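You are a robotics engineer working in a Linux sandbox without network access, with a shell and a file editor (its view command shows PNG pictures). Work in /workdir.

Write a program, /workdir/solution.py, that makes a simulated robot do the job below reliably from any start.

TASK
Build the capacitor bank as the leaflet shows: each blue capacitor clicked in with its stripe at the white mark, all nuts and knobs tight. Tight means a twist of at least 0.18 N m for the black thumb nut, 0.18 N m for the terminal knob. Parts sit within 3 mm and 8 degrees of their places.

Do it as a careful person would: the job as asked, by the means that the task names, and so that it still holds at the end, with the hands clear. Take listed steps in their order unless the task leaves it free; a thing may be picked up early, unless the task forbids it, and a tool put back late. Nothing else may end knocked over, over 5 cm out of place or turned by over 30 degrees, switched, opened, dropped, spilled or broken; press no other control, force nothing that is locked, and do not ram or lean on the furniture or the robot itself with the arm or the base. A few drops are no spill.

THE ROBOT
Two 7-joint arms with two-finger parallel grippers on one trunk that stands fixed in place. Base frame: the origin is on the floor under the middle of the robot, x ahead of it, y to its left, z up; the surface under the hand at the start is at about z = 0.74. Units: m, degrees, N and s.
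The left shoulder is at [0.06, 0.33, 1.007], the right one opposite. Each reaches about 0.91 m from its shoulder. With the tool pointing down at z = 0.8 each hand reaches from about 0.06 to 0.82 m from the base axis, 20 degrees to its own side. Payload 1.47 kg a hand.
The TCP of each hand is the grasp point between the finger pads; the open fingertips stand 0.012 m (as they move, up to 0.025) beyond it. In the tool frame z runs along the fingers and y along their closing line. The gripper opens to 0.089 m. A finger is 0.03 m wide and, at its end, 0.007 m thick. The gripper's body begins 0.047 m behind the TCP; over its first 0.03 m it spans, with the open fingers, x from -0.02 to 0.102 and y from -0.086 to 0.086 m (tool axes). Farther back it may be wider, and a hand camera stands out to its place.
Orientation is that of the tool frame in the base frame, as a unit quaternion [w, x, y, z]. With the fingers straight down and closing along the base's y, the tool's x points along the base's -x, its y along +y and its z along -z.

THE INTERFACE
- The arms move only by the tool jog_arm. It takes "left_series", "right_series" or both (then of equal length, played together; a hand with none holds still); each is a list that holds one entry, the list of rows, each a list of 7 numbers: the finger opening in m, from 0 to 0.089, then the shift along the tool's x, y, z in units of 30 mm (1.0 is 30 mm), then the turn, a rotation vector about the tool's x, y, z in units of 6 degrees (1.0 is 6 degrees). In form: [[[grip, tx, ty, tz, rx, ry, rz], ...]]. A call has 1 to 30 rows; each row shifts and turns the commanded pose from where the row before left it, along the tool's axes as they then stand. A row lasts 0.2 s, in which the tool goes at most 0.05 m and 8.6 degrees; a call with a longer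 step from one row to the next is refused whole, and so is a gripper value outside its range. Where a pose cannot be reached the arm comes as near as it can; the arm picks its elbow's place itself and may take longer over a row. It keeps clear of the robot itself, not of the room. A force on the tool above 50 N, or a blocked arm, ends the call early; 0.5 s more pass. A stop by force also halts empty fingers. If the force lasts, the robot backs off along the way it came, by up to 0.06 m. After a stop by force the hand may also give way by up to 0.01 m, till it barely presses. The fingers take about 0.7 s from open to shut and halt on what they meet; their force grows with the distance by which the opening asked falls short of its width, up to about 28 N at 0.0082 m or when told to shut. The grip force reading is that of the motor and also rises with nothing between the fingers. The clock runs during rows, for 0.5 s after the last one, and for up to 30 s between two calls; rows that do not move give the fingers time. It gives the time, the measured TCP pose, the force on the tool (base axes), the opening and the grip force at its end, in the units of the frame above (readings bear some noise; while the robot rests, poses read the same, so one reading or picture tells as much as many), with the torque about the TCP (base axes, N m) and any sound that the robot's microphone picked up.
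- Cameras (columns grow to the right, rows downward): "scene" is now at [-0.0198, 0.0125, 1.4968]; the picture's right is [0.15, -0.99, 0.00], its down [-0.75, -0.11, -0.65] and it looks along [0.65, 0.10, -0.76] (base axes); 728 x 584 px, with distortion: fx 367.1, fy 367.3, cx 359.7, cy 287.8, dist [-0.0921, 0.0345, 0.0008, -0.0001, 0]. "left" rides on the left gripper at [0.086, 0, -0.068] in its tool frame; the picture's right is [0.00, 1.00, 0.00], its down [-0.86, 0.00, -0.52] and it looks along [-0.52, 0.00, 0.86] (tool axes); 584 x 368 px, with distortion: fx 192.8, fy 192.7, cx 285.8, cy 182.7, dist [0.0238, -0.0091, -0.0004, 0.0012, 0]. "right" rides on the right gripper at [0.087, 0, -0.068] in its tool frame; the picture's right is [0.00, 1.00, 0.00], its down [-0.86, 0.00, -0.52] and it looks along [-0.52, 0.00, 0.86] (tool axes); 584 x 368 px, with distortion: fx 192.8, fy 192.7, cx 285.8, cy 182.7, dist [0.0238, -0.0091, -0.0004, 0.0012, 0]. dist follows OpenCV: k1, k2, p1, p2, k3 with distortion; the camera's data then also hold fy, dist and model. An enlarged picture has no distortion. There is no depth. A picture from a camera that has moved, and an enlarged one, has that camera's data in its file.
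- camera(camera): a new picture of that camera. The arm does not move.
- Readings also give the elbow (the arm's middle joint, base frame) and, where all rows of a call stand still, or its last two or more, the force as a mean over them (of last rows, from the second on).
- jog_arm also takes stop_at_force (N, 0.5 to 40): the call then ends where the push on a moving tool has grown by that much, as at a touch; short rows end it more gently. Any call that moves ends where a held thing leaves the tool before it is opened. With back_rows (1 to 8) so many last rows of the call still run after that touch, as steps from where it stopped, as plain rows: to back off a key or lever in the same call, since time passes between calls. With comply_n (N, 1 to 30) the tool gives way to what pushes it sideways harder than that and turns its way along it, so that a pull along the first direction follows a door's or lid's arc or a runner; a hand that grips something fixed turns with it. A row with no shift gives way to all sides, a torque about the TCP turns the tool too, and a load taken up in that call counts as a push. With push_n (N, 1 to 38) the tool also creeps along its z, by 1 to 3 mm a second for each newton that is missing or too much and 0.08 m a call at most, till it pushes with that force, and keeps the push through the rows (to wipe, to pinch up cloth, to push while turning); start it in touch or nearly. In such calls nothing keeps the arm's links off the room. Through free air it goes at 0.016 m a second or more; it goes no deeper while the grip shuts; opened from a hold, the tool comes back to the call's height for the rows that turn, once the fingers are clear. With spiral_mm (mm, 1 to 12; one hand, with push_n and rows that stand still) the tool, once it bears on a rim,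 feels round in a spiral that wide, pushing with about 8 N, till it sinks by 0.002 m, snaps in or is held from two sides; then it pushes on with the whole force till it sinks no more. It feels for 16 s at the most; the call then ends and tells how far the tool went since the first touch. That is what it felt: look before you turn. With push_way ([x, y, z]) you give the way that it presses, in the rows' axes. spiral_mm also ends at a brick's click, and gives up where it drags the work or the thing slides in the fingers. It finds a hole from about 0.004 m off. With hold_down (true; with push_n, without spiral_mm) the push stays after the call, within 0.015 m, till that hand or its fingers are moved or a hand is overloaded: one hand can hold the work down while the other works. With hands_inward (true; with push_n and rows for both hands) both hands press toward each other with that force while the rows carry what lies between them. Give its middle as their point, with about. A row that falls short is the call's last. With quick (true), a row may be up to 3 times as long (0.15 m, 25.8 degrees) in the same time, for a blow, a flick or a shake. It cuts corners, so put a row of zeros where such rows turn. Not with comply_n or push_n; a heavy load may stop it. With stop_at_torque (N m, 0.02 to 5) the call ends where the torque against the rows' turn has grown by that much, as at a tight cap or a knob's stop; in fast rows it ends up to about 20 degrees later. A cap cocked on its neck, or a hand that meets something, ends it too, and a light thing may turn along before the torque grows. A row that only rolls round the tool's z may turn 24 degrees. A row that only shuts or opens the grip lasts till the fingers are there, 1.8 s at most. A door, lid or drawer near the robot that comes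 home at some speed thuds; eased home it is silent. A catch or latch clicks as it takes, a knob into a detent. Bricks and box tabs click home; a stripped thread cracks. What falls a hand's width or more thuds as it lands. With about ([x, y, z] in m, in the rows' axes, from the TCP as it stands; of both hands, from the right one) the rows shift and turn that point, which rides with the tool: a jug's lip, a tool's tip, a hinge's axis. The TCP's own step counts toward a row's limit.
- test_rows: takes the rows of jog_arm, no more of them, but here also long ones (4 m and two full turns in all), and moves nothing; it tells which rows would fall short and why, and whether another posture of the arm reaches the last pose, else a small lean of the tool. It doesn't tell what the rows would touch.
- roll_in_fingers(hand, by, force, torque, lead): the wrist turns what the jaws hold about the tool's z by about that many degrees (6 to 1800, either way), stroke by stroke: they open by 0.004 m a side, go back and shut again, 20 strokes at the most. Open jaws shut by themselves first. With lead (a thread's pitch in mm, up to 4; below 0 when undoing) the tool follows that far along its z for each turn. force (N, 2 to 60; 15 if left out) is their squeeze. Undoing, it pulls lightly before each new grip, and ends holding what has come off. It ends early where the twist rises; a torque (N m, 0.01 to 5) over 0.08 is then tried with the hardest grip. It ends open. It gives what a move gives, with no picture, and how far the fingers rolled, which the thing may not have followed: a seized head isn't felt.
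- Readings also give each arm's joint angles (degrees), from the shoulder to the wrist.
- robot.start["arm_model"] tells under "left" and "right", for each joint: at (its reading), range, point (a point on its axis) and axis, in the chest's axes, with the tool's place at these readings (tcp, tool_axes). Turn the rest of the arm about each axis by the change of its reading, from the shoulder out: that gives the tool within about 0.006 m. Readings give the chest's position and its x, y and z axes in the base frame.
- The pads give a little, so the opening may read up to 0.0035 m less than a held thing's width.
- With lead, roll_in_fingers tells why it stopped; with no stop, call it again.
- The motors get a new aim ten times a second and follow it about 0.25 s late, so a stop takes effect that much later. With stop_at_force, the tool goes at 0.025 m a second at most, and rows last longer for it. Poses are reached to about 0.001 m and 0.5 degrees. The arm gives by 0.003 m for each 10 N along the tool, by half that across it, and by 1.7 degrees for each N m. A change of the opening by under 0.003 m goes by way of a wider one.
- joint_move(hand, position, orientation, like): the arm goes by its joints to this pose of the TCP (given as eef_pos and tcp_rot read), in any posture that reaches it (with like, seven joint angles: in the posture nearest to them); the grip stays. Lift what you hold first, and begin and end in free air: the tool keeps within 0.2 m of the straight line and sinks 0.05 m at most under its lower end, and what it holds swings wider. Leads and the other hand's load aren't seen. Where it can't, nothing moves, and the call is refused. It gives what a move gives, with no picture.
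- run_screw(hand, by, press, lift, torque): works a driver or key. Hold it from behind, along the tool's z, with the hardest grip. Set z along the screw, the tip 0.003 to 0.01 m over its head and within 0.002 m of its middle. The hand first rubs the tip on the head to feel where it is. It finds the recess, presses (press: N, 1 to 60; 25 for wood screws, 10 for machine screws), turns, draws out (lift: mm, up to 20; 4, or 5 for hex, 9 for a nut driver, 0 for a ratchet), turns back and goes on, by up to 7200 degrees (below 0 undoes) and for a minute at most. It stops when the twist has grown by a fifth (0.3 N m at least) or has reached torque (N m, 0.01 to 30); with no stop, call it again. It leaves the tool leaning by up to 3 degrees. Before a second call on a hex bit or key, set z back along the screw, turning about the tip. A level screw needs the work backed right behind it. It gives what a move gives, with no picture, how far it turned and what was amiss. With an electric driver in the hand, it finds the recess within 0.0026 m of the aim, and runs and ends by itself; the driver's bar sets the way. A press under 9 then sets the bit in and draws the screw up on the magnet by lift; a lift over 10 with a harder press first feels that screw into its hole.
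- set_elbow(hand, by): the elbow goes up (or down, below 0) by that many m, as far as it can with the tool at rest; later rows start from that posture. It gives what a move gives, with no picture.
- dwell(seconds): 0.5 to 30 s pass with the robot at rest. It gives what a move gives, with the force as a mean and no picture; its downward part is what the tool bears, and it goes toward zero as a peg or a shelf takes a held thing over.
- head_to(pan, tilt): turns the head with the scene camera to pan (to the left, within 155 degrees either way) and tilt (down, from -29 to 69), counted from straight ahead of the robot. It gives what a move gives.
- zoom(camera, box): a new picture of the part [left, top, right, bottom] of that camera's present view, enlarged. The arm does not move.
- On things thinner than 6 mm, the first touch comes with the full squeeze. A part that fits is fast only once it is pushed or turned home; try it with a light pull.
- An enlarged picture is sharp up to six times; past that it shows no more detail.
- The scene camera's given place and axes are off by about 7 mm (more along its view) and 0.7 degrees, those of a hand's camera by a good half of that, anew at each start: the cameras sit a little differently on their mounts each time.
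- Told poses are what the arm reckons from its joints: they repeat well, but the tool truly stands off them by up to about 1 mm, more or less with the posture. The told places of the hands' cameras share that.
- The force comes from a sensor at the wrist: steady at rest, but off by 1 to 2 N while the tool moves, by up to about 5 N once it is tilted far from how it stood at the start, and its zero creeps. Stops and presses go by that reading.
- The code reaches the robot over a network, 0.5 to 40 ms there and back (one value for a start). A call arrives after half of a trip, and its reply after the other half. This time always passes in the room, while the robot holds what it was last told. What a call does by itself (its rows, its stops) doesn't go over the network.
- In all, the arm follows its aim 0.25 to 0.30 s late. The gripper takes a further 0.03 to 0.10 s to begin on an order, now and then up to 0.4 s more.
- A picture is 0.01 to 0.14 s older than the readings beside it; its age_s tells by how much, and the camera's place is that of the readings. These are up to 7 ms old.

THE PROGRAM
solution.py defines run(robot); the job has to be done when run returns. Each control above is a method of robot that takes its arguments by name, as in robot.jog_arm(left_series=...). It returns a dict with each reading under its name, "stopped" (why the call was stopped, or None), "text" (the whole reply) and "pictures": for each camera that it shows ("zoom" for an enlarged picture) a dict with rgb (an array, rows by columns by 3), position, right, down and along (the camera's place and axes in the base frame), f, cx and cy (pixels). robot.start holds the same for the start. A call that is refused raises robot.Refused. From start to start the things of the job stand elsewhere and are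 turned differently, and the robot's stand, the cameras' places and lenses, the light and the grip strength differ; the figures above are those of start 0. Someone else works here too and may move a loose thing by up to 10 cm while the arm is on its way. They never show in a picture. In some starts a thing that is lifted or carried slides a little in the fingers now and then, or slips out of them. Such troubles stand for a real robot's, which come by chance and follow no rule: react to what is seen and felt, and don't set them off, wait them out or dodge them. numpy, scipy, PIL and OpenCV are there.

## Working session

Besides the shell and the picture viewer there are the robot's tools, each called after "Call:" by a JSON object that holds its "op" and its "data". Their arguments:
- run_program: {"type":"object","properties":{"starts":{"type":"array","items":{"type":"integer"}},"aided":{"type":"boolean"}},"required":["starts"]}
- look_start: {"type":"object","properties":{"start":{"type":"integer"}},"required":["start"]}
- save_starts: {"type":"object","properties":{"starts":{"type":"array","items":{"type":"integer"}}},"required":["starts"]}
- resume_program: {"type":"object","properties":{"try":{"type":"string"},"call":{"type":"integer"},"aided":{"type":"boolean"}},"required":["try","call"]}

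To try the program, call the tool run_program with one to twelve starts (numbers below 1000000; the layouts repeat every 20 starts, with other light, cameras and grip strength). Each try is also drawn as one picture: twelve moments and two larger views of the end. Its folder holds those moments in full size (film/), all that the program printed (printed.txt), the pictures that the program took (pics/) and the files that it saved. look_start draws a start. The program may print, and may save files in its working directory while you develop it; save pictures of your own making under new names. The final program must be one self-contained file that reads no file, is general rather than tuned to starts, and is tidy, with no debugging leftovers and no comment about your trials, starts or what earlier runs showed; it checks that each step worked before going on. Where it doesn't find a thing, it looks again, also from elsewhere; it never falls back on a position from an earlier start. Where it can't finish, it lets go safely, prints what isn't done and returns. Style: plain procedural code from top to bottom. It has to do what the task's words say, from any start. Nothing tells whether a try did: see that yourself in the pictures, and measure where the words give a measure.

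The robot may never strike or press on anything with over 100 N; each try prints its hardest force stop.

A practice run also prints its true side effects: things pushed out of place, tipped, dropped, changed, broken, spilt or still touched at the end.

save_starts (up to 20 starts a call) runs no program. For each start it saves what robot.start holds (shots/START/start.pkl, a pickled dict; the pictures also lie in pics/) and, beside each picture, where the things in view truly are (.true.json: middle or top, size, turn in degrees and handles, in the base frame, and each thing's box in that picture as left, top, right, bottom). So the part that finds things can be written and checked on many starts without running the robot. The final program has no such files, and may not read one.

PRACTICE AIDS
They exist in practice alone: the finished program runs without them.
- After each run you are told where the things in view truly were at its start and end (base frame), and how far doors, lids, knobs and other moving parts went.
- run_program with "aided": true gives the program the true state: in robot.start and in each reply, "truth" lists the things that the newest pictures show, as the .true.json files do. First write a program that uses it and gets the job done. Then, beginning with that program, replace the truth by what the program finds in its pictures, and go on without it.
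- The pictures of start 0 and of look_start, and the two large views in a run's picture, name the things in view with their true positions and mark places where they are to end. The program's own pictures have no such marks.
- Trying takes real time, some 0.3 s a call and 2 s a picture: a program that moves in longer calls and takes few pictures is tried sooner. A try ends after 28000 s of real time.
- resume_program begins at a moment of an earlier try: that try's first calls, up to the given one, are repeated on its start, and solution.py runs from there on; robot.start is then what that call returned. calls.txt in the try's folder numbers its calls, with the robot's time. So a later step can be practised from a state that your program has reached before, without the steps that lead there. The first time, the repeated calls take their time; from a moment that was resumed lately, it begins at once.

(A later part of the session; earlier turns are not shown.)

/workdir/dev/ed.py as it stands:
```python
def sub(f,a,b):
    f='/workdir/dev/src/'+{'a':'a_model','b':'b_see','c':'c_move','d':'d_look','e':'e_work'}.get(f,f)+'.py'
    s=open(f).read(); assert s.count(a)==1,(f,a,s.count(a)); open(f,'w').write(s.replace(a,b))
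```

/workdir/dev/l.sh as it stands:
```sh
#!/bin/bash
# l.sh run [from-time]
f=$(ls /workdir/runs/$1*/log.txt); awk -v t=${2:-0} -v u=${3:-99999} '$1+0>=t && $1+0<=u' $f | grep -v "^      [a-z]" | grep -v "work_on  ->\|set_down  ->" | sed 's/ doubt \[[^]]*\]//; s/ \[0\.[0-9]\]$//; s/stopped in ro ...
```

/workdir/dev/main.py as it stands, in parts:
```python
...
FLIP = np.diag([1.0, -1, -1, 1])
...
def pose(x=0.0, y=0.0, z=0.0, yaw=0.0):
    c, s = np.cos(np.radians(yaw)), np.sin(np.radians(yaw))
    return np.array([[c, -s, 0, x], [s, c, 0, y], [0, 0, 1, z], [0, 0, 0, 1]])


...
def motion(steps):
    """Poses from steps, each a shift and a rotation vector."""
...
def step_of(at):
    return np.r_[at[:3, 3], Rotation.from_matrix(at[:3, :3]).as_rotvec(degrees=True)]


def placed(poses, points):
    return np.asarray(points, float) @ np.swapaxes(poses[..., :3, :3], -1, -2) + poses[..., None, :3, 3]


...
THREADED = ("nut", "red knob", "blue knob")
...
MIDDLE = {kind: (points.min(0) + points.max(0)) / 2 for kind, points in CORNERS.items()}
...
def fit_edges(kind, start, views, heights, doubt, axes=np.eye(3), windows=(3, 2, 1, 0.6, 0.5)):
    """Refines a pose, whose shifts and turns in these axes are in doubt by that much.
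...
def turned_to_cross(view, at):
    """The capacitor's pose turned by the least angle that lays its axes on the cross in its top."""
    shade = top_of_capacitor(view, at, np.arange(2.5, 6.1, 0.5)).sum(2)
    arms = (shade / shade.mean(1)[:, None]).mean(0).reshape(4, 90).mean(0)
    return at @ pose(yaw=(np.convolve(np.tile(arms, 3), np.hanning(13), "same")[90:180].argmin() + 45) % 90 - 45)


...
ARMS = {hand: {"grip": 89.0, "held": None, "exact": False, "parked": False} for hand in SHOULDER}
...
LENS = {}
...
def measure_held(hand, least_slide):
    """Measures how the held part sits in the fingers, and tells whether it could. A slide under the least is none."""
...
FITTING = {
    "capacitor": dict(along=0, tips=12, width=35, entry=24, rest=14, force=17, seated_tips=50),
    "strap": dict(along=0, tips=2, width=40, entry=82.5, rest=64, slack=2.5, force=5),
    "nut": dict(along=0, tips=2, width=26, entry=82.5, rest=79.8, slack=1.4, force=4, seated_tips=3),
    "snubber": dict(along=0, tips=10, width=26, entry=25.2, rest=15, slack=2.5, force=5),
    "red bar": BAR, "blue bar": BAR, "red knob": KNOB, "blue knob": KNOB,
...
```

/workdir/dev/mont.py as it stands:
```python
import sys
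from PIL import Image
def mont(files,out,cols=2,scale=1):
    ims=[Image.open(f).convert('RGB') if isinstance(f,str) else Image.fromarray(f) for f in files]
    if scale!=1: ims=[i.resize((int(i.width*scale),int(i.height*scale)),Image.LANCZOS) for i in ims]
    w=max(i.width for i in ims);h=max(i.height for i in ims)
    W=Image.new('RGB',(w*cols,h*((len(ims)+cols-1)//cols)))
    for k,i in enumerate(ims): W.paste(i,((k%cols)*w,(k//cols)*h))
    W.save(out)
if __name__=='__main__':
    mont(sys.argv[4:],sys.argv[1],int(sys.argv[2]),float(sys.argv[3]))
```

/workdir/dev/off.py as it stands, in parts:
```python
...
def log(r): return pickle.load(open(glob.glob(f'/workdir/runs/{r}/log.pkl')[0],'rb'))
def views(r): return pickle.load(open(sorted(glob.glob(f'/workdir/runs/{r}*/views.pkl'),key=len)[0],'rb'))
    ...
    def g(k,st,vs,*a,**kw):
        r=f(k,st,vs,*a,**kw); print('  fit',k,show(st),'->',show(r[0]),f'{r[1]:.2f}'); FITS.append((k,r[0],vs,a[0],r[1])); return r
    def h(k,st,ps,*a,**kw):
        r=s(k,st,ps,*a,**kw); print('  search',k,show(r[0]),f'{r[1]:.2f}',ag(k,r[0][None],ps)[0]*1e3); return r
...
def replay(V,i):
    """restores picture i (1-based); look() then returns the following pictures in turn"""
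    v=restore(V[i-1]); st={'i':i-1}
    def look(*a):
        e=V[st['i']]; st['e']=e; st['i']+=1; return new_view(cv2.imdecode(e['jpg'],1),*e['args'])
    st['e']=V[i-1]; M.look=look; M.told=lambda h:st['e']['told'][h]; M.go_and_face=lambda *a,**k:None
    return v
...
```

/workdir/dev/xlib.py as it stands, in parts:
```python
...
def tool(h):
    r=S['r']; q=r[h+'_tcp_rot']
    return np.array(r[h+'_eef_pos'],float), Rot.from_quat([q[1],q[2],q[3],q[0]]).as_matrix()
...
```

```bash
cd /workdir/dev; cat > t21.py <<'EOF'
from off import *
import re,sys
rows=[]
for f in sorted(glob.glob('/workdir/runs/03[1-4]*/log.txt')+glob.glob('/workdir/runs/04[08]*/log.txt')):
    Y={'left':[],'right':[]}; cal=None
    for l in open(f):
        if 'calibrate' in l and '{' in l: cal=eval(re.search(r'(\{.*\})',l).group(1))
        m=re.search(r'measure_held (\w+) \d -> True (\[.*?\])best ([\d.]+)',l)
        if m and float(m.group(3))>0.5:
            s=np.array(eval(m.group(2))); g=inv(motion(s)@FLIP); 
            if abs(s[0])<20: Y[m.group(1)].append(g[1,3])
    if cal: print(f.split('/')[3],' '.join(f"{h[0]} {np.median(Y[h]) if Y[h] else np.nan:5.1f} n{len(Y[h]):2d} fix y {cal[h][0]:5.1f} |" for h in Y))
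EOF
python3 t21.py
```

```text
031_start12 l  -0.1 n 9 fix y   2.4 | r  -0.8 n 5 fix y  -0.7 |
031_start5 l   0.5 n 9 fix y   1.4 | r  -1.1 n 4 fix y  -2.7 |
031_start6 l   0.1 n 7 fix y  -0.4 | r   0.5 n 7 fix y  -0.9 |
031_start9 l   1.2 n 1 fix y   2.5 | r   0.8 n10 fix y  -1.6 |
033_start10 l   0.6 n13 fix y   0.9 | r   1.1 n 3 fix y   3.0 |
033_start13 l   0.2 n 9 fix y  -0.9 | r  -1.2 n 3 fix y  -0.2 |
033_start14 l   0.6 n10 fix y   1.0 | r   0.1 n 2 fix y   0.5 |
033_start15 l   0.8 n11 fix y   5.6 | r   0.7 n 3 fix y  -0.7 |
033_start16 l   0.2 n 5 fix y  -1.3 | r   0.6 n 9 fix y   0.4 |
033_start17 l   1.9 n 6 fix y   6.4 | r   0.9 n 8 fix y   0.1 |
033_start19 l   nan n 0 fix y  -0.7 | r  -0.2 n12 fix y  -2.6 |
033_start2 l   1.1 n 1 fix y  -1.8 | r  -0.0 n11 fix y   0.6 |
033_start20 l   0.5 n 8 fix y   6.1 | r   1.2 n 4 fix y   3.4 |
033_start7 l  -0.2 n 8 fix y   4.5 | r   0.6 n 4 fix y  -3.1 |
034_start40 l   0.4 n 9 fix y   1.1 | r  -0.3 n 3 fix y  -1.0 |
034_start42 l  -0.6 n 1 fix y  -1.5 | r   1.0 n15 fix y  -2.7 |
034_start47 l   0.6 n 8 fix y  -0.6 | r  -0.4 n 2 fix y   1.2 |
034_start50 l  -0.5 n10 fix y   3.9 | r   0.1 n 2 fix y  -3.1 |
034_start51 l   1.0 n 7 fix y  -0.6 | r  -0.2 n 1 fix y   2.2 |
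034_start53 l   0.2 n11 fix y   0.8 | r   0.0 n 3 fix y   0.2 |
034_start54 l   1.1 n 8 fix y   1.4 | r   nan n 0 fix y   4.0 |
034_start55 l   1.4 n 8 fix y   0.6 | r   0.6 n 4 fix y   1.0 |
034_start56 l  -1.2 n11 fix y  -3.2 | r   0.0 n 9 fix y   1.8 |
034_start57 l   1.1 n 9 fix y   0.1 | r   0.1 n 7 fix y   3.0 |
034_start58 l   0.3 n 8 fix y   0.4 | r   0.9 n 4 fix y   1.8 |
034_start59 l   nan n 0 fix y   3.3 | r   1.3 n12 fix y   2.4 |
040_start61 l  -0.1 n 7 fix y   2.0 | r  -0.1 n 5 fix y  -1.2 |
040_start63 l   0.1 n 6 fix y   1.1 | r   0.7 n 9 fix y   6.0 |
040_start64 l  -0.3 n 8 fix y   1.8 | r  -0.1 n 6 fix y   3.1 |
040_start66 l   0.9 n 7 fix y   2.3 | r  -0.2 n 5 fix y   1.0 |
040_start68 l   1.1 n 6 fix y  -0.9 | r   0.8 n 7 fix y   4.7 |
040_start69 l   1.2 n 1 fix y   5.4 | r   0.3 n11 fix y   1.5 |
040_start71 l   0.9 n 8 fix y   3.3 | r   0.6 n 5 fix y   4.3 |
040_start74 l  -0.0 n10 fix y   2.1 | r   nan n 0 fix y   0.1 |
048_start100 l   0.5 n 8 fix y  -3.2 | r  -0.6 n 4 fix y   1.9 |
048_start101 l  -0.2 n 7 fix y   1.9 | r   0.7 n 5 fix y  -0.8 |
048_start102 l   1.1 n 1 fix y   5.3 | r  -0.1 n11 fix y   5.2 |
048_start103 l   0.4 n 7 fix y   1.0 | r   1.0 n 5 fix y  -2.4 |
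048_start104 l   0.7 n 8 fix y  -0.4 | r   1.2 n 4 fix y   2.6 |
048_start105 l   0.4 n 9 fix y   1.5 | r   2.1 n 4 fix y   6.1 |
048_start106 l  -0.4 n 7 fix y  -0.2 | r   0.8 n 5 fix y   1.6 |
048_start107 l   1.6 n 8 fix y   4.1 | r   0.9 n 4 fix y  -3.7 |
048_start108 l  -0.6 n 5 fix y  -4.4 | r   0.7 n 7 fix y  -0.9 |
048_start109 l   0.3 n 1 fix y  -1.3 | r   1.0 n13 fix y   4.3 |
```

```bash
cd /workdir/dev; cat > /tmp/e1.py <<'EOF'
from ed import sub
sub('d','''    for pitch, slide in itertools.product((0, 5, -5), (0, 3, 6, 9, 12, 15, 18, -3, -6)):
        start = tool @ motion([0, 0, slide, 0, pitch, 0]) @ held["grasp"]
        found = fit_edges(kind, start, [view], flat, doubt, tool[:3, :3], (2, 1, 0.6, 0.6))
        best = max(best, found, key=lambda fit: fit[1])
        if best[1] > 0.75 or (slide == -6 and best[1] > 0.5):
            break
''','''    for pitch in (0, 5, -5):
        for side, slide in itertools.product((0, 2.5, -2.5), (0, 3, 6, 9, 12, 15, 18, -3, -6)):
            start = tool @ motion([0, side, slide, 0, pitch, 0]) @ held["grasp"]
            found = fit_edges(kind, start, [view], flat, doubt, tool[:3, :3], (2, 1, 0.6, 0.6))
            best = max(best, found, key=lambda fit: fit[1])
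            if best[1] > 0.75:
                break
        if best[1] > 0.5:
            break
''')
sub('d','''    held["grasp"] = inv(tool) @ (turned_to_cross(view, found) if kind == "capacitor" else found)
''','''    grasp = inv(tool) @ (turned_to_cross(view, found) if kind == "capacitor" else found)
    # The fingers centre what they hold, so a sideways offset is the camera's own.
    offset = placed(grasp, [(FITTING[kind]["along"], 0, MIDDLE[kind][2])])[0, 1] * (best[1] > 0.5)
    held["grasp"], LENS[hand]["fix"] = pose(y=-offset) @ grasp, pose(x=-offset) @ LENS[hand]["fix"]
''')
EOF
PYTHONPATH=. python3 /tmp/e1.py; cat > t22.py <<'EOF'
from off import *
import sys
for run in sys.argv[1:]:
    V=views(run); print(run)
    for i,e in enumerate(V):
        if e['tag']!='measure_held': continue
        replay(V,i+1); h=[h for h in ARMS if ARMS[h]['held']][0]; held=ARMS[h]['held']; g0=held['grasp']; f0=LENS[h]['fix'].copy()
        best=[0]; f=M.fit_edges
        def g(*a,**k):
            r=f(*a,**k); best[0]=max(best[0],r[1]); return r
        M.fit_edges=g; t=time.time(); ok=M.measure_held(h,1 if held['kind'] in THREADED else 2); M.fit_edges=f
        print(' ',i+1,h,held['kind'],ok,f"{best[0]:.2f}",step_of(held['grasp']@inv(g0)).round(1),'cam',round((LENS[h]['fix']-f0)[0,3],1),f"{time.time()-t:.1f}s")
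EOF
python3 t22.py 048_start105 048_start107 | cut -c1-110
```

```text
048_start105
  17 left capacitor True 0.84 [-1.5  0.   0.   0.   0.3 -0. ] cam -0.7 0.1s
  23 left capacitor True 0.84 [-0.4  0.   0.  -0.   0.3  0. ] cam -0.5 0.0s
  29 left capacitor True 0.84 [-0.6 -0.  -0.  -0.   0.3 -1. ] cam -0.8 0.0s
  35 left capacitor True 0.82 [-0.2 -0.   0.  -0.   0.2  0. ] cam -0.7 0.0s
  43 left capacitor True 0.80 [ 0.6  0.  -0.  -0.1 -0.1 -1. ] cam -0.4 0.1s
  51 left capacitor True 0.79 [-0.6  0.   0.  -0.   0.3  0. ] cam -0.1 0.0s
  57 left strap True 0.91 [ 0.4  0.   0.   0.  -0.3  0. ] cam -0.4 0.0s
  65 left nut True 0.81 [-0.1  0.   0.   0.  -0.1  0. ] cam 0.1 0.0s
  77 right nut True 0.88 [ 0.3 -0.   8.4 -0.   1.4  0. ] cam -2.9 0.1s
  91 left red bar True 0.80 [ 0.1  0.1 -0.  -0.  -0.   0.5] cam -0.2 0.0s
  99 right blue bar True 0.73 [0.5 0.  0.5 0.  1.  0.2] cam -2.4 0.2s
  105 right snubber True 0.67 [ 1.5  0.   0.   0.  -0.8  0.3] cam -2.7 0.2s
  108 right snubber True 0.69 [-0.8  0.   0.  -0.  -0.4  0.4] cam -2.4 0.2s
  110 right snubber True 0.54 [-0.8 -0.8  3.2 -0.   0.2  1. ] cam -3.1 0.2s
  111 right snubber True 0.57 [ 0.1 -0.9  0.  -0.  -0.   1. ] cam -3.1 0.2s
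  113 right snubber True 0.56 [ 0.  -2.  -0.   0.   0.6  0.3] cam -2.0 0.2s
  120 right red knob True 0.71 [ 0.3 -0.   0.   0.  -0.7  0. ] cam -2.8 0.2s
  123 right red knob True 0.71 [-1.  -0.   0.  -0.  -0.5 -0. ] cam -2.4 0.2s
  126 right red knob True 0.75 [-1.   0.   0.  -0.  -0.7 -0. ] cam -2.6 0.2s
  130 left red knob True 0.74 [-0.2  0.   0.  -0.  -0.5 -0. ] cam 0.1 0.2s
  138 right blue knob True 0.68 [ 0.2 -0.  -0.  -0.  -0.8 -0. ] cam -2.5 0.2s
  141 right blue knob True 0.68 [ 0.2 -0.  -0.  -0.  -0.8 -0. ] cam -2.5 0.2s
  144 right blue knob True 0.67 [ 0.2  0.   0.  -0.  -0.6 -0. ] cam -2.3 0.2s
048_start107
  13 left capacitor True 0.83 [ 1.4  0.  -0.   0.1 -0.1 -0. ] cam -1.7 0.0s
  19 left capacitor True 0.79 [-0.2  0.  -0.   0.1  0.2 -0. ] cam -1.6 0.0s
  25 left capacitor True 0.69 [ 0.6  0.1 -0.   0.   0.  -0. ] cam -1.7 0.2s
  39 left capacitor True 0.65 [ 0.5  0.1 19.4  0.1 -0.9 -3. ] cam -1.6 0.2s
  45 left capacitor True 0.77 [ 1.3  0.  -0.   0.1  0.  -0. ] cam -1.8 0.0s
  51 left capacitor True 0.76 [ 0.5 -0.   0.   0.1  0.1 -0. ] cam -1.8 0.0s
  57 left strap True 0.73 [ 1.5 -0.   0.   0.  -0.6  0.2] cam -1.4 0.2s
  63 left nut True 0.76 [ 0.1 -0.  -0.  -0.  -0.4 -0. ] cam -1.0 0.1s
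  82 right nut True 0.86 [ 0.   0.  -0.   0.  -0.3  0. ] cam -1.1 0.0s
  90 left red bar True 0.75 [ 1.4 -0.1  0.2  0.   0.4  0.1] cam -1.9 0.2s
  96 right blue bar True 0.70 [ 1.8  0.   0.3  0.   0.6 -0.5] cam -1.6 0.2s
  102 right snubber True 0.71 [-0.6 -0.   0.  -0.  -0.4 -0.1] cam -1.3 0.2s
  110 right red knob True 0.72 [ 1.1  0.  -0.   0.  -1.   0. ] cam -0.7 0.2s
  118 right blue knob True 0.67 [ 0.2  0.   0.  -0.  -0.8 -0. ] cam -0.7 0.2s
```

```bash
cd /workdir/dev; ./l.sh 048_start105 780 886 | grep -v "joint_move\|home_in\|arm_agrees\|jog F5\|push_n" | cut -c1-175 | head -40
```

```text
  789.6 # 79    roll_in_fingers {'by': 1800} at (643.4,-25.1,102.1|-140.8,179.5) F=[0.6, 0.2, 0.1] w=38.1  {'fingers rolled': 900, 'strokes': 6}
  789.6 # 80 measure_seated right nut(645.3,-26.1,74|-120,0) -> [-0.36, -2.97, -0.03, 0.74, 0.16, 0.0] best 0.84
  824.1 # 80    roll_in_fingers {'by': 1800} at (642.9,-24.9,101.2|11.8,179.7) F=[0.6, 0.2, 0.2] w=38.1 the twist at the wrist rose to the torque asked for {'fingers rolled': 
  827.6 # 81 sight_board view -> True (617,65.5,0|-90.5,0)share 0.55
  827.6 # 82 measure_seated right nut(643.3,-26.7,74|-120.5,0) -> [0.21, 0.52, -0.27, -0.2, -0.03, -0.0] best 0.83
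  827.6 # 82 > work_on red bar (-43,-67,34|180,0)
  840.5 # 83 sight_board view False -> False (617,65.5,0|-90.5,0)share 0.00
  840.5 # 84 inspect left red bar(672.1,387.2,0|109.9,0) -69.07 -> True  share 0.72
  846.1 # 84 take left red bar(672.1,387.2,0|109.9,0) (58,0,26.6|180,180) 21 14 -> None w=20.9
  848.9 # 84    jog_arm {} at (547.6,261.7,74.4|-84.7,179.7) F=[0.8, -1.7, 0.6] w=0.0 the held thing left the tool
  848.9 # 84 SETBACK the red bar slipped out
  850.7 # 84 > search_bench False
  853.9 # 85 sight_board view False -> True (615.6,67.2,0|-90.4,0)share 0.70
  853.9 # 85 discover 1 red bar(606.1,319.3,0|126.9,0)
  853.9 # 85 search_bench  -> None
  853.9 # 85 > work_on red bar (-43,-67,34|180,0)
  855.9 # 86 sight_board view False -> False (615.6,67.2,0|-90.4,0)share 0.10
  855.9 # 87 inspect left red bar(603.9,319.8,0|126.5,0) -53.12 -> True  share 0.83
  861.4 # 87 take left red bar(603.9,319.8,0|126.5,0) (58,0,26.6|180,180) 21 14 -> None w=20.9
  863.4 # 87 SETBACK the red bar slipped out
  864.1 # 87    jog_arm {} at (555.8,236.4,82.2|-77.7,179.7) F=[0.6, 1.4, 0.8] w=0.0 the held thing left the tool
  865.1 # 87 > search_bench False
  868.4 # 88 sight_board view True -> True (615.6,68,0|-90.2,0)share 0.70
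  868.4 # 88 discover 1 red bar(595.9,267,0|126.3,0)
  868.4 # 88 search_bench  -> None
  868.4 # 88 > work_on red bar (-43,-67,34|180,0)
  871.2 # 89 sight_board view False -> True (615.3,67.4,0|-90.3,0)share 0.79
  871.2 # 90 inspect left red bar(594.3,266.7,0|124.8,0) -53.75 -> True  share 0.76
  876.9 # 90 take left red bar(594.3,266.7,0|124.8,0) (58,0,26.6|180,180) 21 14 -> None w=20.9
  879.8 # 91 measure_held left 2 -> True [58.1, -0.7, 26.2, -0.1, 0.1, -179.9]best 0.75
  879.8 # 92 sight_board view -> True (615.4,68,0|-90.3,0)share 0.63
  885.4 # 92 put_in left (-43,-67,34|180,0) -> None under 33.7
```

```bash
cd /workdir/dev; ls; cat mk.sh; wc -l src/*.py; python3 lint.py; ls /workdir/runs | tail -5
```

```text
ba0.py
ba1.py
bak
cams.pkl
camsR.pkl
e1.py
e10.py
e11.py
e2.py
e3.py
e4.py
e5.py
e6.py
e7.py
e8.py
e9.py
e_.py
ed.py
exp.py
harness.py
inject.py
k.sh
l.sh
lint.py
m.sh
m_board.py
m_parts.py
m_parts2.py
main.py
meas.py
mk.sh
mont.py
off.py
resume.py
rs.sh
show.py
src
sv.py
t1.py
t10.py
t11.py
t12.py
t13.py
t14.py
t15.py
t16.py
t17.py
t18.py
t19.py
t2.py
t20.py
t21.py
t22.py
t3.py
t4.py
t5.py
t6.py
t7.py
t8.py
t9.py
t_.py
tri.py
v.py
x1.py
xlib.py
ylib.py
#!/bin/bash
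cd /workdir/dev; cat src/*.py > main.py; cat main.py "$@" > ../solution.py; python3 -m py_compile ../solution.py && python3 -m pyflakes main.py 2>/dev/null; true
   302 src/a_model.py
   475 src/b_see.py
   307 src/c_move.py
   307 src/d_look.py
   750 src/e_work.py
  2141 total
unused ['run']
long 0 lines 2141
048_start105
048_start106
048_start107
048_start108
048_start109
```

```bash
cd /workdir/dev; cat src/a_model.py
```

```text
"""Builds the capacitor bank that the leaflet shows.

Lengths are in mm and angles in degrees. A pose is a 4x4 matrix in the base frame, with z counted
from the bench top. Every thing is a dict with its kind and its pose; a part's origin is in its
underside. The scene camera finds the things, the hand cameras measure them.
"""
import contextlib
import functools
import itertools
import re

import cv2
import numpy as np
from numpy.linalg import inv, norm
from scipy.optimize import least_squares
from scipy.sparse import coo_matrix
from scipy.sparse.csgraph import dijkstra
from scipy.spatial.transform import Rotation

BENCH = np.array([0.0, 0.0, 740.0])
SHOULDER = {"left": np.array([60.0, 330.0, 267.0]), "right": np.array([60.0, -330.0, 267.0])}
FLIP = np.diag([1.0, -1, -1, 1])
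RANDOM = np.random.default_rng(0)


# ---------------------------------------------------------------- poses

def pose(x=0.0, y=0.0, z=0.0, yaw=0.0):
    c, s = np.cos(np.radians(yaw)), np.sin(np.radians(yaw))
    return np.array([[c, -s, 0, x], [s, c, 0, y], [0, 0, 1, z], [0, 0, 0, 1]])


def frame(axes, origin):
    out = np.eye(4)
    out[:3, :3], out[:3, 3] = axes, origin
    return out


def motion(steps):
    """Poses from steps, each a shift and a rotation vector."""
    steps = np.asarray(steps, float)
    flat = steps.reshape(-1, 6)
    out = np.tile(np.eye(4), (len(flat), 1, 1))
    out[:, :3, :3] = Rotation.from_rotvec(np.radians(flat[:, 3:])).as_matrix()
    out[:, :3, 3] = flat[:, :3]
    return out.reshape(steps.shape[:-1] + (4, 4))


def step_of(at):
    return np.r_[at[:3, 3], Rotation.from_matrix(at[:3, :3]).as_rotvec(degrees=True)]


def placed(poses, points):
    return np.asarray(points, float) @ np.swapaxes(poses[..., :3, :3], -1, -2) + poses[..., None, :3, 3]


def wrap(angle):
    return (angle + 180) % 360 - 180


def direction(vector):
    return np.degrees(np.arctan2(vector[1], vector[0]))


def lean_of(at):
    """The angle between a part's own z and the vertical."""
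    return np.degrees(np.arccos(np.clip(at[2, 2], -1, 1)))


def tool_pose(position, heading, tilt=0.0, roll=0.0):
    """Fingers down and the camera's side towards heading; a tilt above 0 lifts the camera."""
    return pose(*position, heading) @ FLIP @ motion([0, 0, 0, roll, tilt, 0])


def heading_of(tool):
    return direction(tool[:2, 1]) + 90


# ---------------------------------------------------------------- the parts' shapes

STOCK = {"strap": 1, "snubber": 1, "capacitor": 6, "red bar": 1, "blue bar": 1, "red knob": 1, "blue knob": 1, "nut": 2}
THREADED = ("nut", "red knob", "blue knob")
ROUND = ("capacitor", *THREADED)
CUPS = [(x, y) for y in (58, -4) for x in (-52, 0, 52)]

# How well each colour in a picture fits a material, its own colour first. Shade, glare and mirroring give the others.
LOOKS = {
    "blue": {"blue": 1, "black": 0.45, "grey": 0.3, "white": 0.3, "teal": 0.15},
    "red": {"red": 1, "copper": 0.6, "white": 0.3},
    "copper": {"copper": 1, "yellow": 0.8, "white": 0.75, "black": 0.4, "green": 0.3},
    "yellow": {"yellow": 1, "copper": 0.7, "white": 0.2},
    "brass": {"yellow": 1, "copper": 1, "green": 0.6, "black": 0.5, "grey": 0.4, "white": 0.6},
    "black": {"black": 1, "grey": 1, "white": 0.3, "green": 0.3, "yellow": 0.2, "teal": 0.15},
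    "white": {"white": 1, "grey": 0.9, "black": 0.3},
    "metal": dict.fromkeys(("white", "grey", "black", "green", "teal"), 1),
    "green": {"green": 1, "white": 0.8, "teal": 0.5, "grey": 0.35, "black": 0.35, "yellow": 0.3},
    "mat": {"teal": 1, "white": 0.3, "green": 0.4, "grey": 0.2, "black": 0.15},
    "print": dict.fromkeys(("white", "grey", "black", "blue", "red", "copper", "yellow", "green", "teal"), 1),
}
MATERIALS = list(LOOKS)


def block(x0, x1, y0, y1, z0, z1, material):
    (x0, x1), (y0, y1) = sorted((x0, x1)), sorted((y0, y1))
    return np.array([[x0, y0], [x1, y0], [x1, y1], [x0, y1]], float), z0, z1, material


def rod(x, y, radius, z0, z1, material):
    angles = np.arange(16) * np.pi / 8
    return np.c_[x + radius * np.cos(angles), y + radius * np.sin(angles)], z0, z1, material


def bar_solids(material):
    return [block(-11, 34, -10, 10, 0, 4, "copper"), block(34, 70, -10.5, 10.5, 0, 4.2, material),
            block(65.5, 70, -10.5, 10.5, 4.2, 22, material), block(66, 69.5, -10, 10, 22, 34, "copper")]


def knob_solids(material):
    return [rod(0, 0, 7, 0, 9, "brass"), rod(0, 0, 13, 9, 22.8, material)]


def board_solids():
    solids = [block(-116, 116, -96, 96, 0, 3, "white"), block(-110, 110, -90, 90, 3, 14, "green")]
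    for x, y in CUPS:
        solids += [rod(x, y, 21, 14, 24, "black"), block(x - 8, x + 8, y - 26, y - 21, 14, 24, "white")]
    for side, material in ((-1, "red"), (1, "blue")):
        solids += [rod(92 * side, 27, 6, 14, 64, "brass"), rod(92 * side, 27, 3, 64, 82.5, "white"),
                   block(55 * side, 103 * side, -79, -55, 14, 34, material),
                   block(31 * side, 55 * side, -78, -56, 14, 34, "brass"),
                   rod(43 * side, -67, 3, 34, 48.2, "white")]
    return solids


SOLIDS = {
    "board": board_solids(),
    "leaflet": [block(-210, 210, low / 2.75 - 96, 96 - low / 2.75, low, high, "print" if high > 20 else "white")
                for low, high in itertools.pairwise((0, 8, 18, 30, 48, 72, 100, 132, 165, 198, 231, 264))],
    "strap": [block(-106, 106, -20, 20, 0, 10, "yellow")],
    "snubber": [block(-23, 23, -13, 13, 0, 34, "yellow"), block(-53, -23, -9, 9, 23, 24, "white"),
                block(23, 53, -9, 9, 23, 24, "white")],
    "capacitor": [rod(0, 0, 17.4, 0, 50, "blue"), rod(0, 0, 9.5, 49, 50.1, "metal"),
                  block(-6.5, 6.5, -17.5, -9.5, 7, 50.1, "white")],
    "red bar": bar_solids("red"),
    "blue bar": bar_solids("blue"),
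    "red knob": knob_solids("red"),
    "blue knob": knob_solids("blue"),
    "nut": [rod(0, 0, 6.8, 0, 5, "brass"), rod(0, 0, 13, 5, 16, "black")],
}
MAIN_MATERIAL = {"board": "green", "leaflet": "white", "strap": "yellow", "snubber": "yellow",
                 "capacitor": "blue", "red bar": "red", "blue bar": "blue", "red knob": "red",
                 "blue knob": "blue", "nut": "black"}


def corners(solid):
    outline, z0, z1, _ = solid
    return np.vstack([np.c_[outline, np.full(len(outline), z)] for z in (z0, z1)])


def faces(solid):
    """The outward normals of a solid's faces, and how far along them the faces lie."""
    outline, z0, z1, _ = solid
    sides = np.roll(outline, -1, 0) - outline
    normals = np.c_[sides[:, 1], -sides[:, 0], np.zeros(len(sides))]
    return np.vstack([normals, (0, 0, 1), (0, 0, -1)]), np.r_[(normals[:, :2] * outline).sum(1), z1, -z0]


def within(outline, points):
    sides = np.roll(outline, -1, 0) - outline
    offsets = points[:, None, :2] - outline
    return (sides[:, 0] * offsets[..., 1] >= sides[:, 1] * offsets[..., 0]).all(1)


def spread(low, high, pitch):
    count = max(1, round((high - low) / pitch))
    return low + (np.arange(count) + 0.5) * (high - low) / count, (high - low) / count


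def skin(solids, pitch):
    """Samples of the outer surface, as rows of point, normal, area and material."""
    out = []
    for solid in solids:
        outline, z0, z1, material = solid
        (xs, dx), (ys, dy) = (spread(outline[:, k].min(), outline[:, k].max(), pitch) for k in (0, 1))
        grid = np.array(list(itertools.product(xs, ys)))
        rows = [[x, y, z, 0, 0, up, dx * dy] for x, y in grid[within(outline, grid)] for z, up in ((z0, -1), (z1, 1))]
        zs, dz = spread(z0, z1, pitch)
        for start, end in zip(outline, np.roll(outline, -1, 0)):
            along = (end - start) / norm(end - start)
            lengths, dl = spread(0, norm(end - start), pitch)
            rows += [[*(start + t * along), z, along[1], -along[0], 0, dl * dz] for t in lengths for z in zs]
        rows = np.c_[rows, np.full(len(rows), MATERIALS.index(material))]
        for other in solids:
            probe = rows[:, :3] + 0.05 * rows[:, 3:6]
            rows = rows[~(within(other[0], probe) & (probe[:, 2] > other[1]) & (probe[:, 2] < other[2]))]
        out.append(rows)
    return np.vstack(out)


CORNERS = {kind: np.vstack([corners(solid) for solid in solids]) for kind, solids in SOLIDS.items()}
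MIDDLE = {kind: (points.min(0) + points.max(0)) / 2 for kind, points in CORNERS.items()}
SIZE = {kind: norm(points - MIDDLE[kind], axis=1).max() for kind, points in CORNERS.items()}
PITCH = {kind: 2.5 + size / 14 for kind, size in SIZE.items()}
SKIN = {kind: skin(SOLIDS[kind], pitch) for kind, pitch in PITCH.items()}
# The leaflet is known by its foot: a white strip with the mat round it.
SKIN["leaflet"] = skin([block(-210, 210, -96, -56, 0, 1, "white"), block(-250, 250, -136, -56, 0, 0.5, "mat")], 9)


def corners_of(thing):
    return placed(thing["pose"], CORNERS[thing["kind"]])


def turned_about(kind, at, flip, yaw):
    """A part's pose after turns about its x and then its z, through its middle."""
    return at @ pose(*MIDDLE[kind]) @ motion([0, 0, 0, flip, 0, 0]) @ pose(yaw=yaw) @ pose(*-MIDDLE[kind])


def middle_of(thing):
    return placed(thing["pose"], [MIDDLE[thing["kind"]]])[0]


# An edge sample is a point, its outward normal, the colour weights that are higher inside than
# outside (OTHER for any change), and where it shows: on the side far from the camera, the near side, or on any.
FAR, NEAR, ANY = -1, 1, 0
BLUER, REDDER, WARMER = (0, -1, 1), (1, -1, 0), (1, 0, -1)
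LIGHTER, DARKER, HOLLOW, OTHER = (1, 0, 0), (0, -1, 0), (-0.5, -0.3, -0.3), (0, 0, 0)


def ring(x, y, z, radius, weights, shows, count):
    angles = (np.arange(count) + 0.5) * 2 * np.pi / count
    return [[x + radius * c, y + radius * s, z, c, s, 0, *weights, shows]
            for c, s in zip(np.cos(angles), np.sin(angles))]


def border(x0, x1, y0, y1, z, weights, shows, count, skip=None):
    """A rectangle's sides, without the one whose outward normal has the x given as skip."""
    (x0, x1), rows = sorted((x0, x1)), []
    for t in np.linspace(0.15, 0.85, count):
        x, y = x0 + t * (x1 - x0), y0 + t * (y1 - y0)
        rows += [[x, y0, z, 0, -1], [x, y1, z, 0, 1], [x0, y, z, -1, 0], [x1, y, z, 1, 0]]
    return [[*row, 0, *weights, shows] for row in rows if row[3] != skip]


def board_edges():
    rows = []
    for x, y in CUPS:
        for pad in (y - 6, y + 6):
            rows += border(x - 4.56, x + 4.56, pad - 2.07, pad + 2.07, 14.2, LIGHTER, ANY, 2)
        wall = ring(x, y, 14, 20.85, DARKER, NEAR, 24) + ring(x, y, 23.6, 20.85, DARKER, FAR, 24)
        rows += [row for row in wall if row[4] > -0.8]
        rows += border(x - 8.05, x + 8.05, y - 26.05, y - 21, 23, LIGHTER, FAR, 3)
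    for side, weights in ((-1, REDDER), (1, BLUER)):
        rows += border(55 * side, 103 * side, -79.05, -54.95, 32.86, weights, FAR, 8, -side)
        rows += border(55 * side, 102 * side, -79.05, -54.95, 14.9, weights, NEAR, 8, -side)
        rows += border(31 * side, 55 * side, -78.04, -55.96, 32.7, WARMER, FAR, 5, side)
        for y in (-33, 84):
            rows += ring(104 * side, y, 14.84, 2.85, LIGHTER, ANY, 10)
    return rows


def bar_edges(weights):
    return (border(-11, 34, -9.85, 9.85, 4, OTHER, ANY, 12)
            + ring(0, 0, 4, 3.7, OTHER, ANY, 20) + ring(22, 0, 4, 3.1, OTHER, ANY, 16)
            + border(34, 70, -10.5, 10.5, 4.1, weights, FAR, 4, 1) + border(66, 69.5, -9.8, 9.8, 33.8, OTHER, FAR, 6))


def knob_edges(weights):
    return (ring(0, 0, 21.6, 13.1, weights, FAR, 40) + ring(0, 0, 9.6, 13.1, weights, NEAR, 40)
            + ring(0, 0, 22.8, 3.28, HOLLOW, ANY, 32))


EDGES = {kind: np.array(rows, float) for kind, rows in {
    "board": board_edges(),
    "strap": border(-106, 106, -20, 20, 9.7, OTHER, FAR, 20) + border(-106, 106, -20, 20, 0.3, OTHER, NEAR, 20)
    + ring(-92, 0, 10, 3.6, HOLLOW, ANY, 20) + ring(92, 0, 10, 3.6, HOLLOW, ANY, 20),
    "snubber": border(-23, 23, -13, 13, 31.4, WARMER, FAR, 6)
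    + sum((border(32 * side, 52.85 * side, -8.85, 8.85, 24, OTHER, ANY, 8, -side)
           + ring(43 * side, 0, 24, 3.8, OTHER, ANY, 20) for side in (-1, 1)), []),
    "capacitor": ring(0, 0, 49.6, 17.1, OTHER, FAR, 48) + ring(0, 0, 1.6, 17.4, BLUER, NEAR, 48)
    + ring(0, 0, 50, 16.6, OTHER, NEAR, 40) + ring(0, 0, 50, 9.47, OTHER, ANY, 40),
    "red bar": bar_edges(REDDER),
    "blue bar": bar_edges(BLUER),
    "red knob": knob_edges(REDDER),
    "blue knob": knob_edges(BLUER),
    "nut": ring(0, 0, 16, 11.8, OTHER, ANY, 40) + ring(0, 0, 5.5, 12.9, DARKER, NEAR, 24)
    + ring(0, 0, 16, 3.28, HOLLOW, ANY, 32),
}.items()}


def tip_reach(width):
    """How far the fingertips stand beyond the TCP at this opening."""
    return np.sqrt(55 ** 2 - (width / 2 - 9) ** 2) - 30


def hand_solids(width):
    """The fingers with their links, the gripper's body, the camera and the wrist, in the tool frame."""
    tip, pad = tip_reach(width), width / 2
    solids = [block(-22, 102, -86, 86, -80, -47, "black"), block(66, 114, -47, 47, -100, -56, "black"),
              rod(0, 0, 55, -280, -80, "black")]
    for side in (-1, 1):
        for thickness, low, high in ((7, 0, 11), (13, 11, 30), (20, 30, 44), (31, 44, 57), (43, 57, 72)):
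            solids.append(block(-15, 15, side * pad, side * (pad + thickness), tip - high, tip - low, "black"))
    return solids
```

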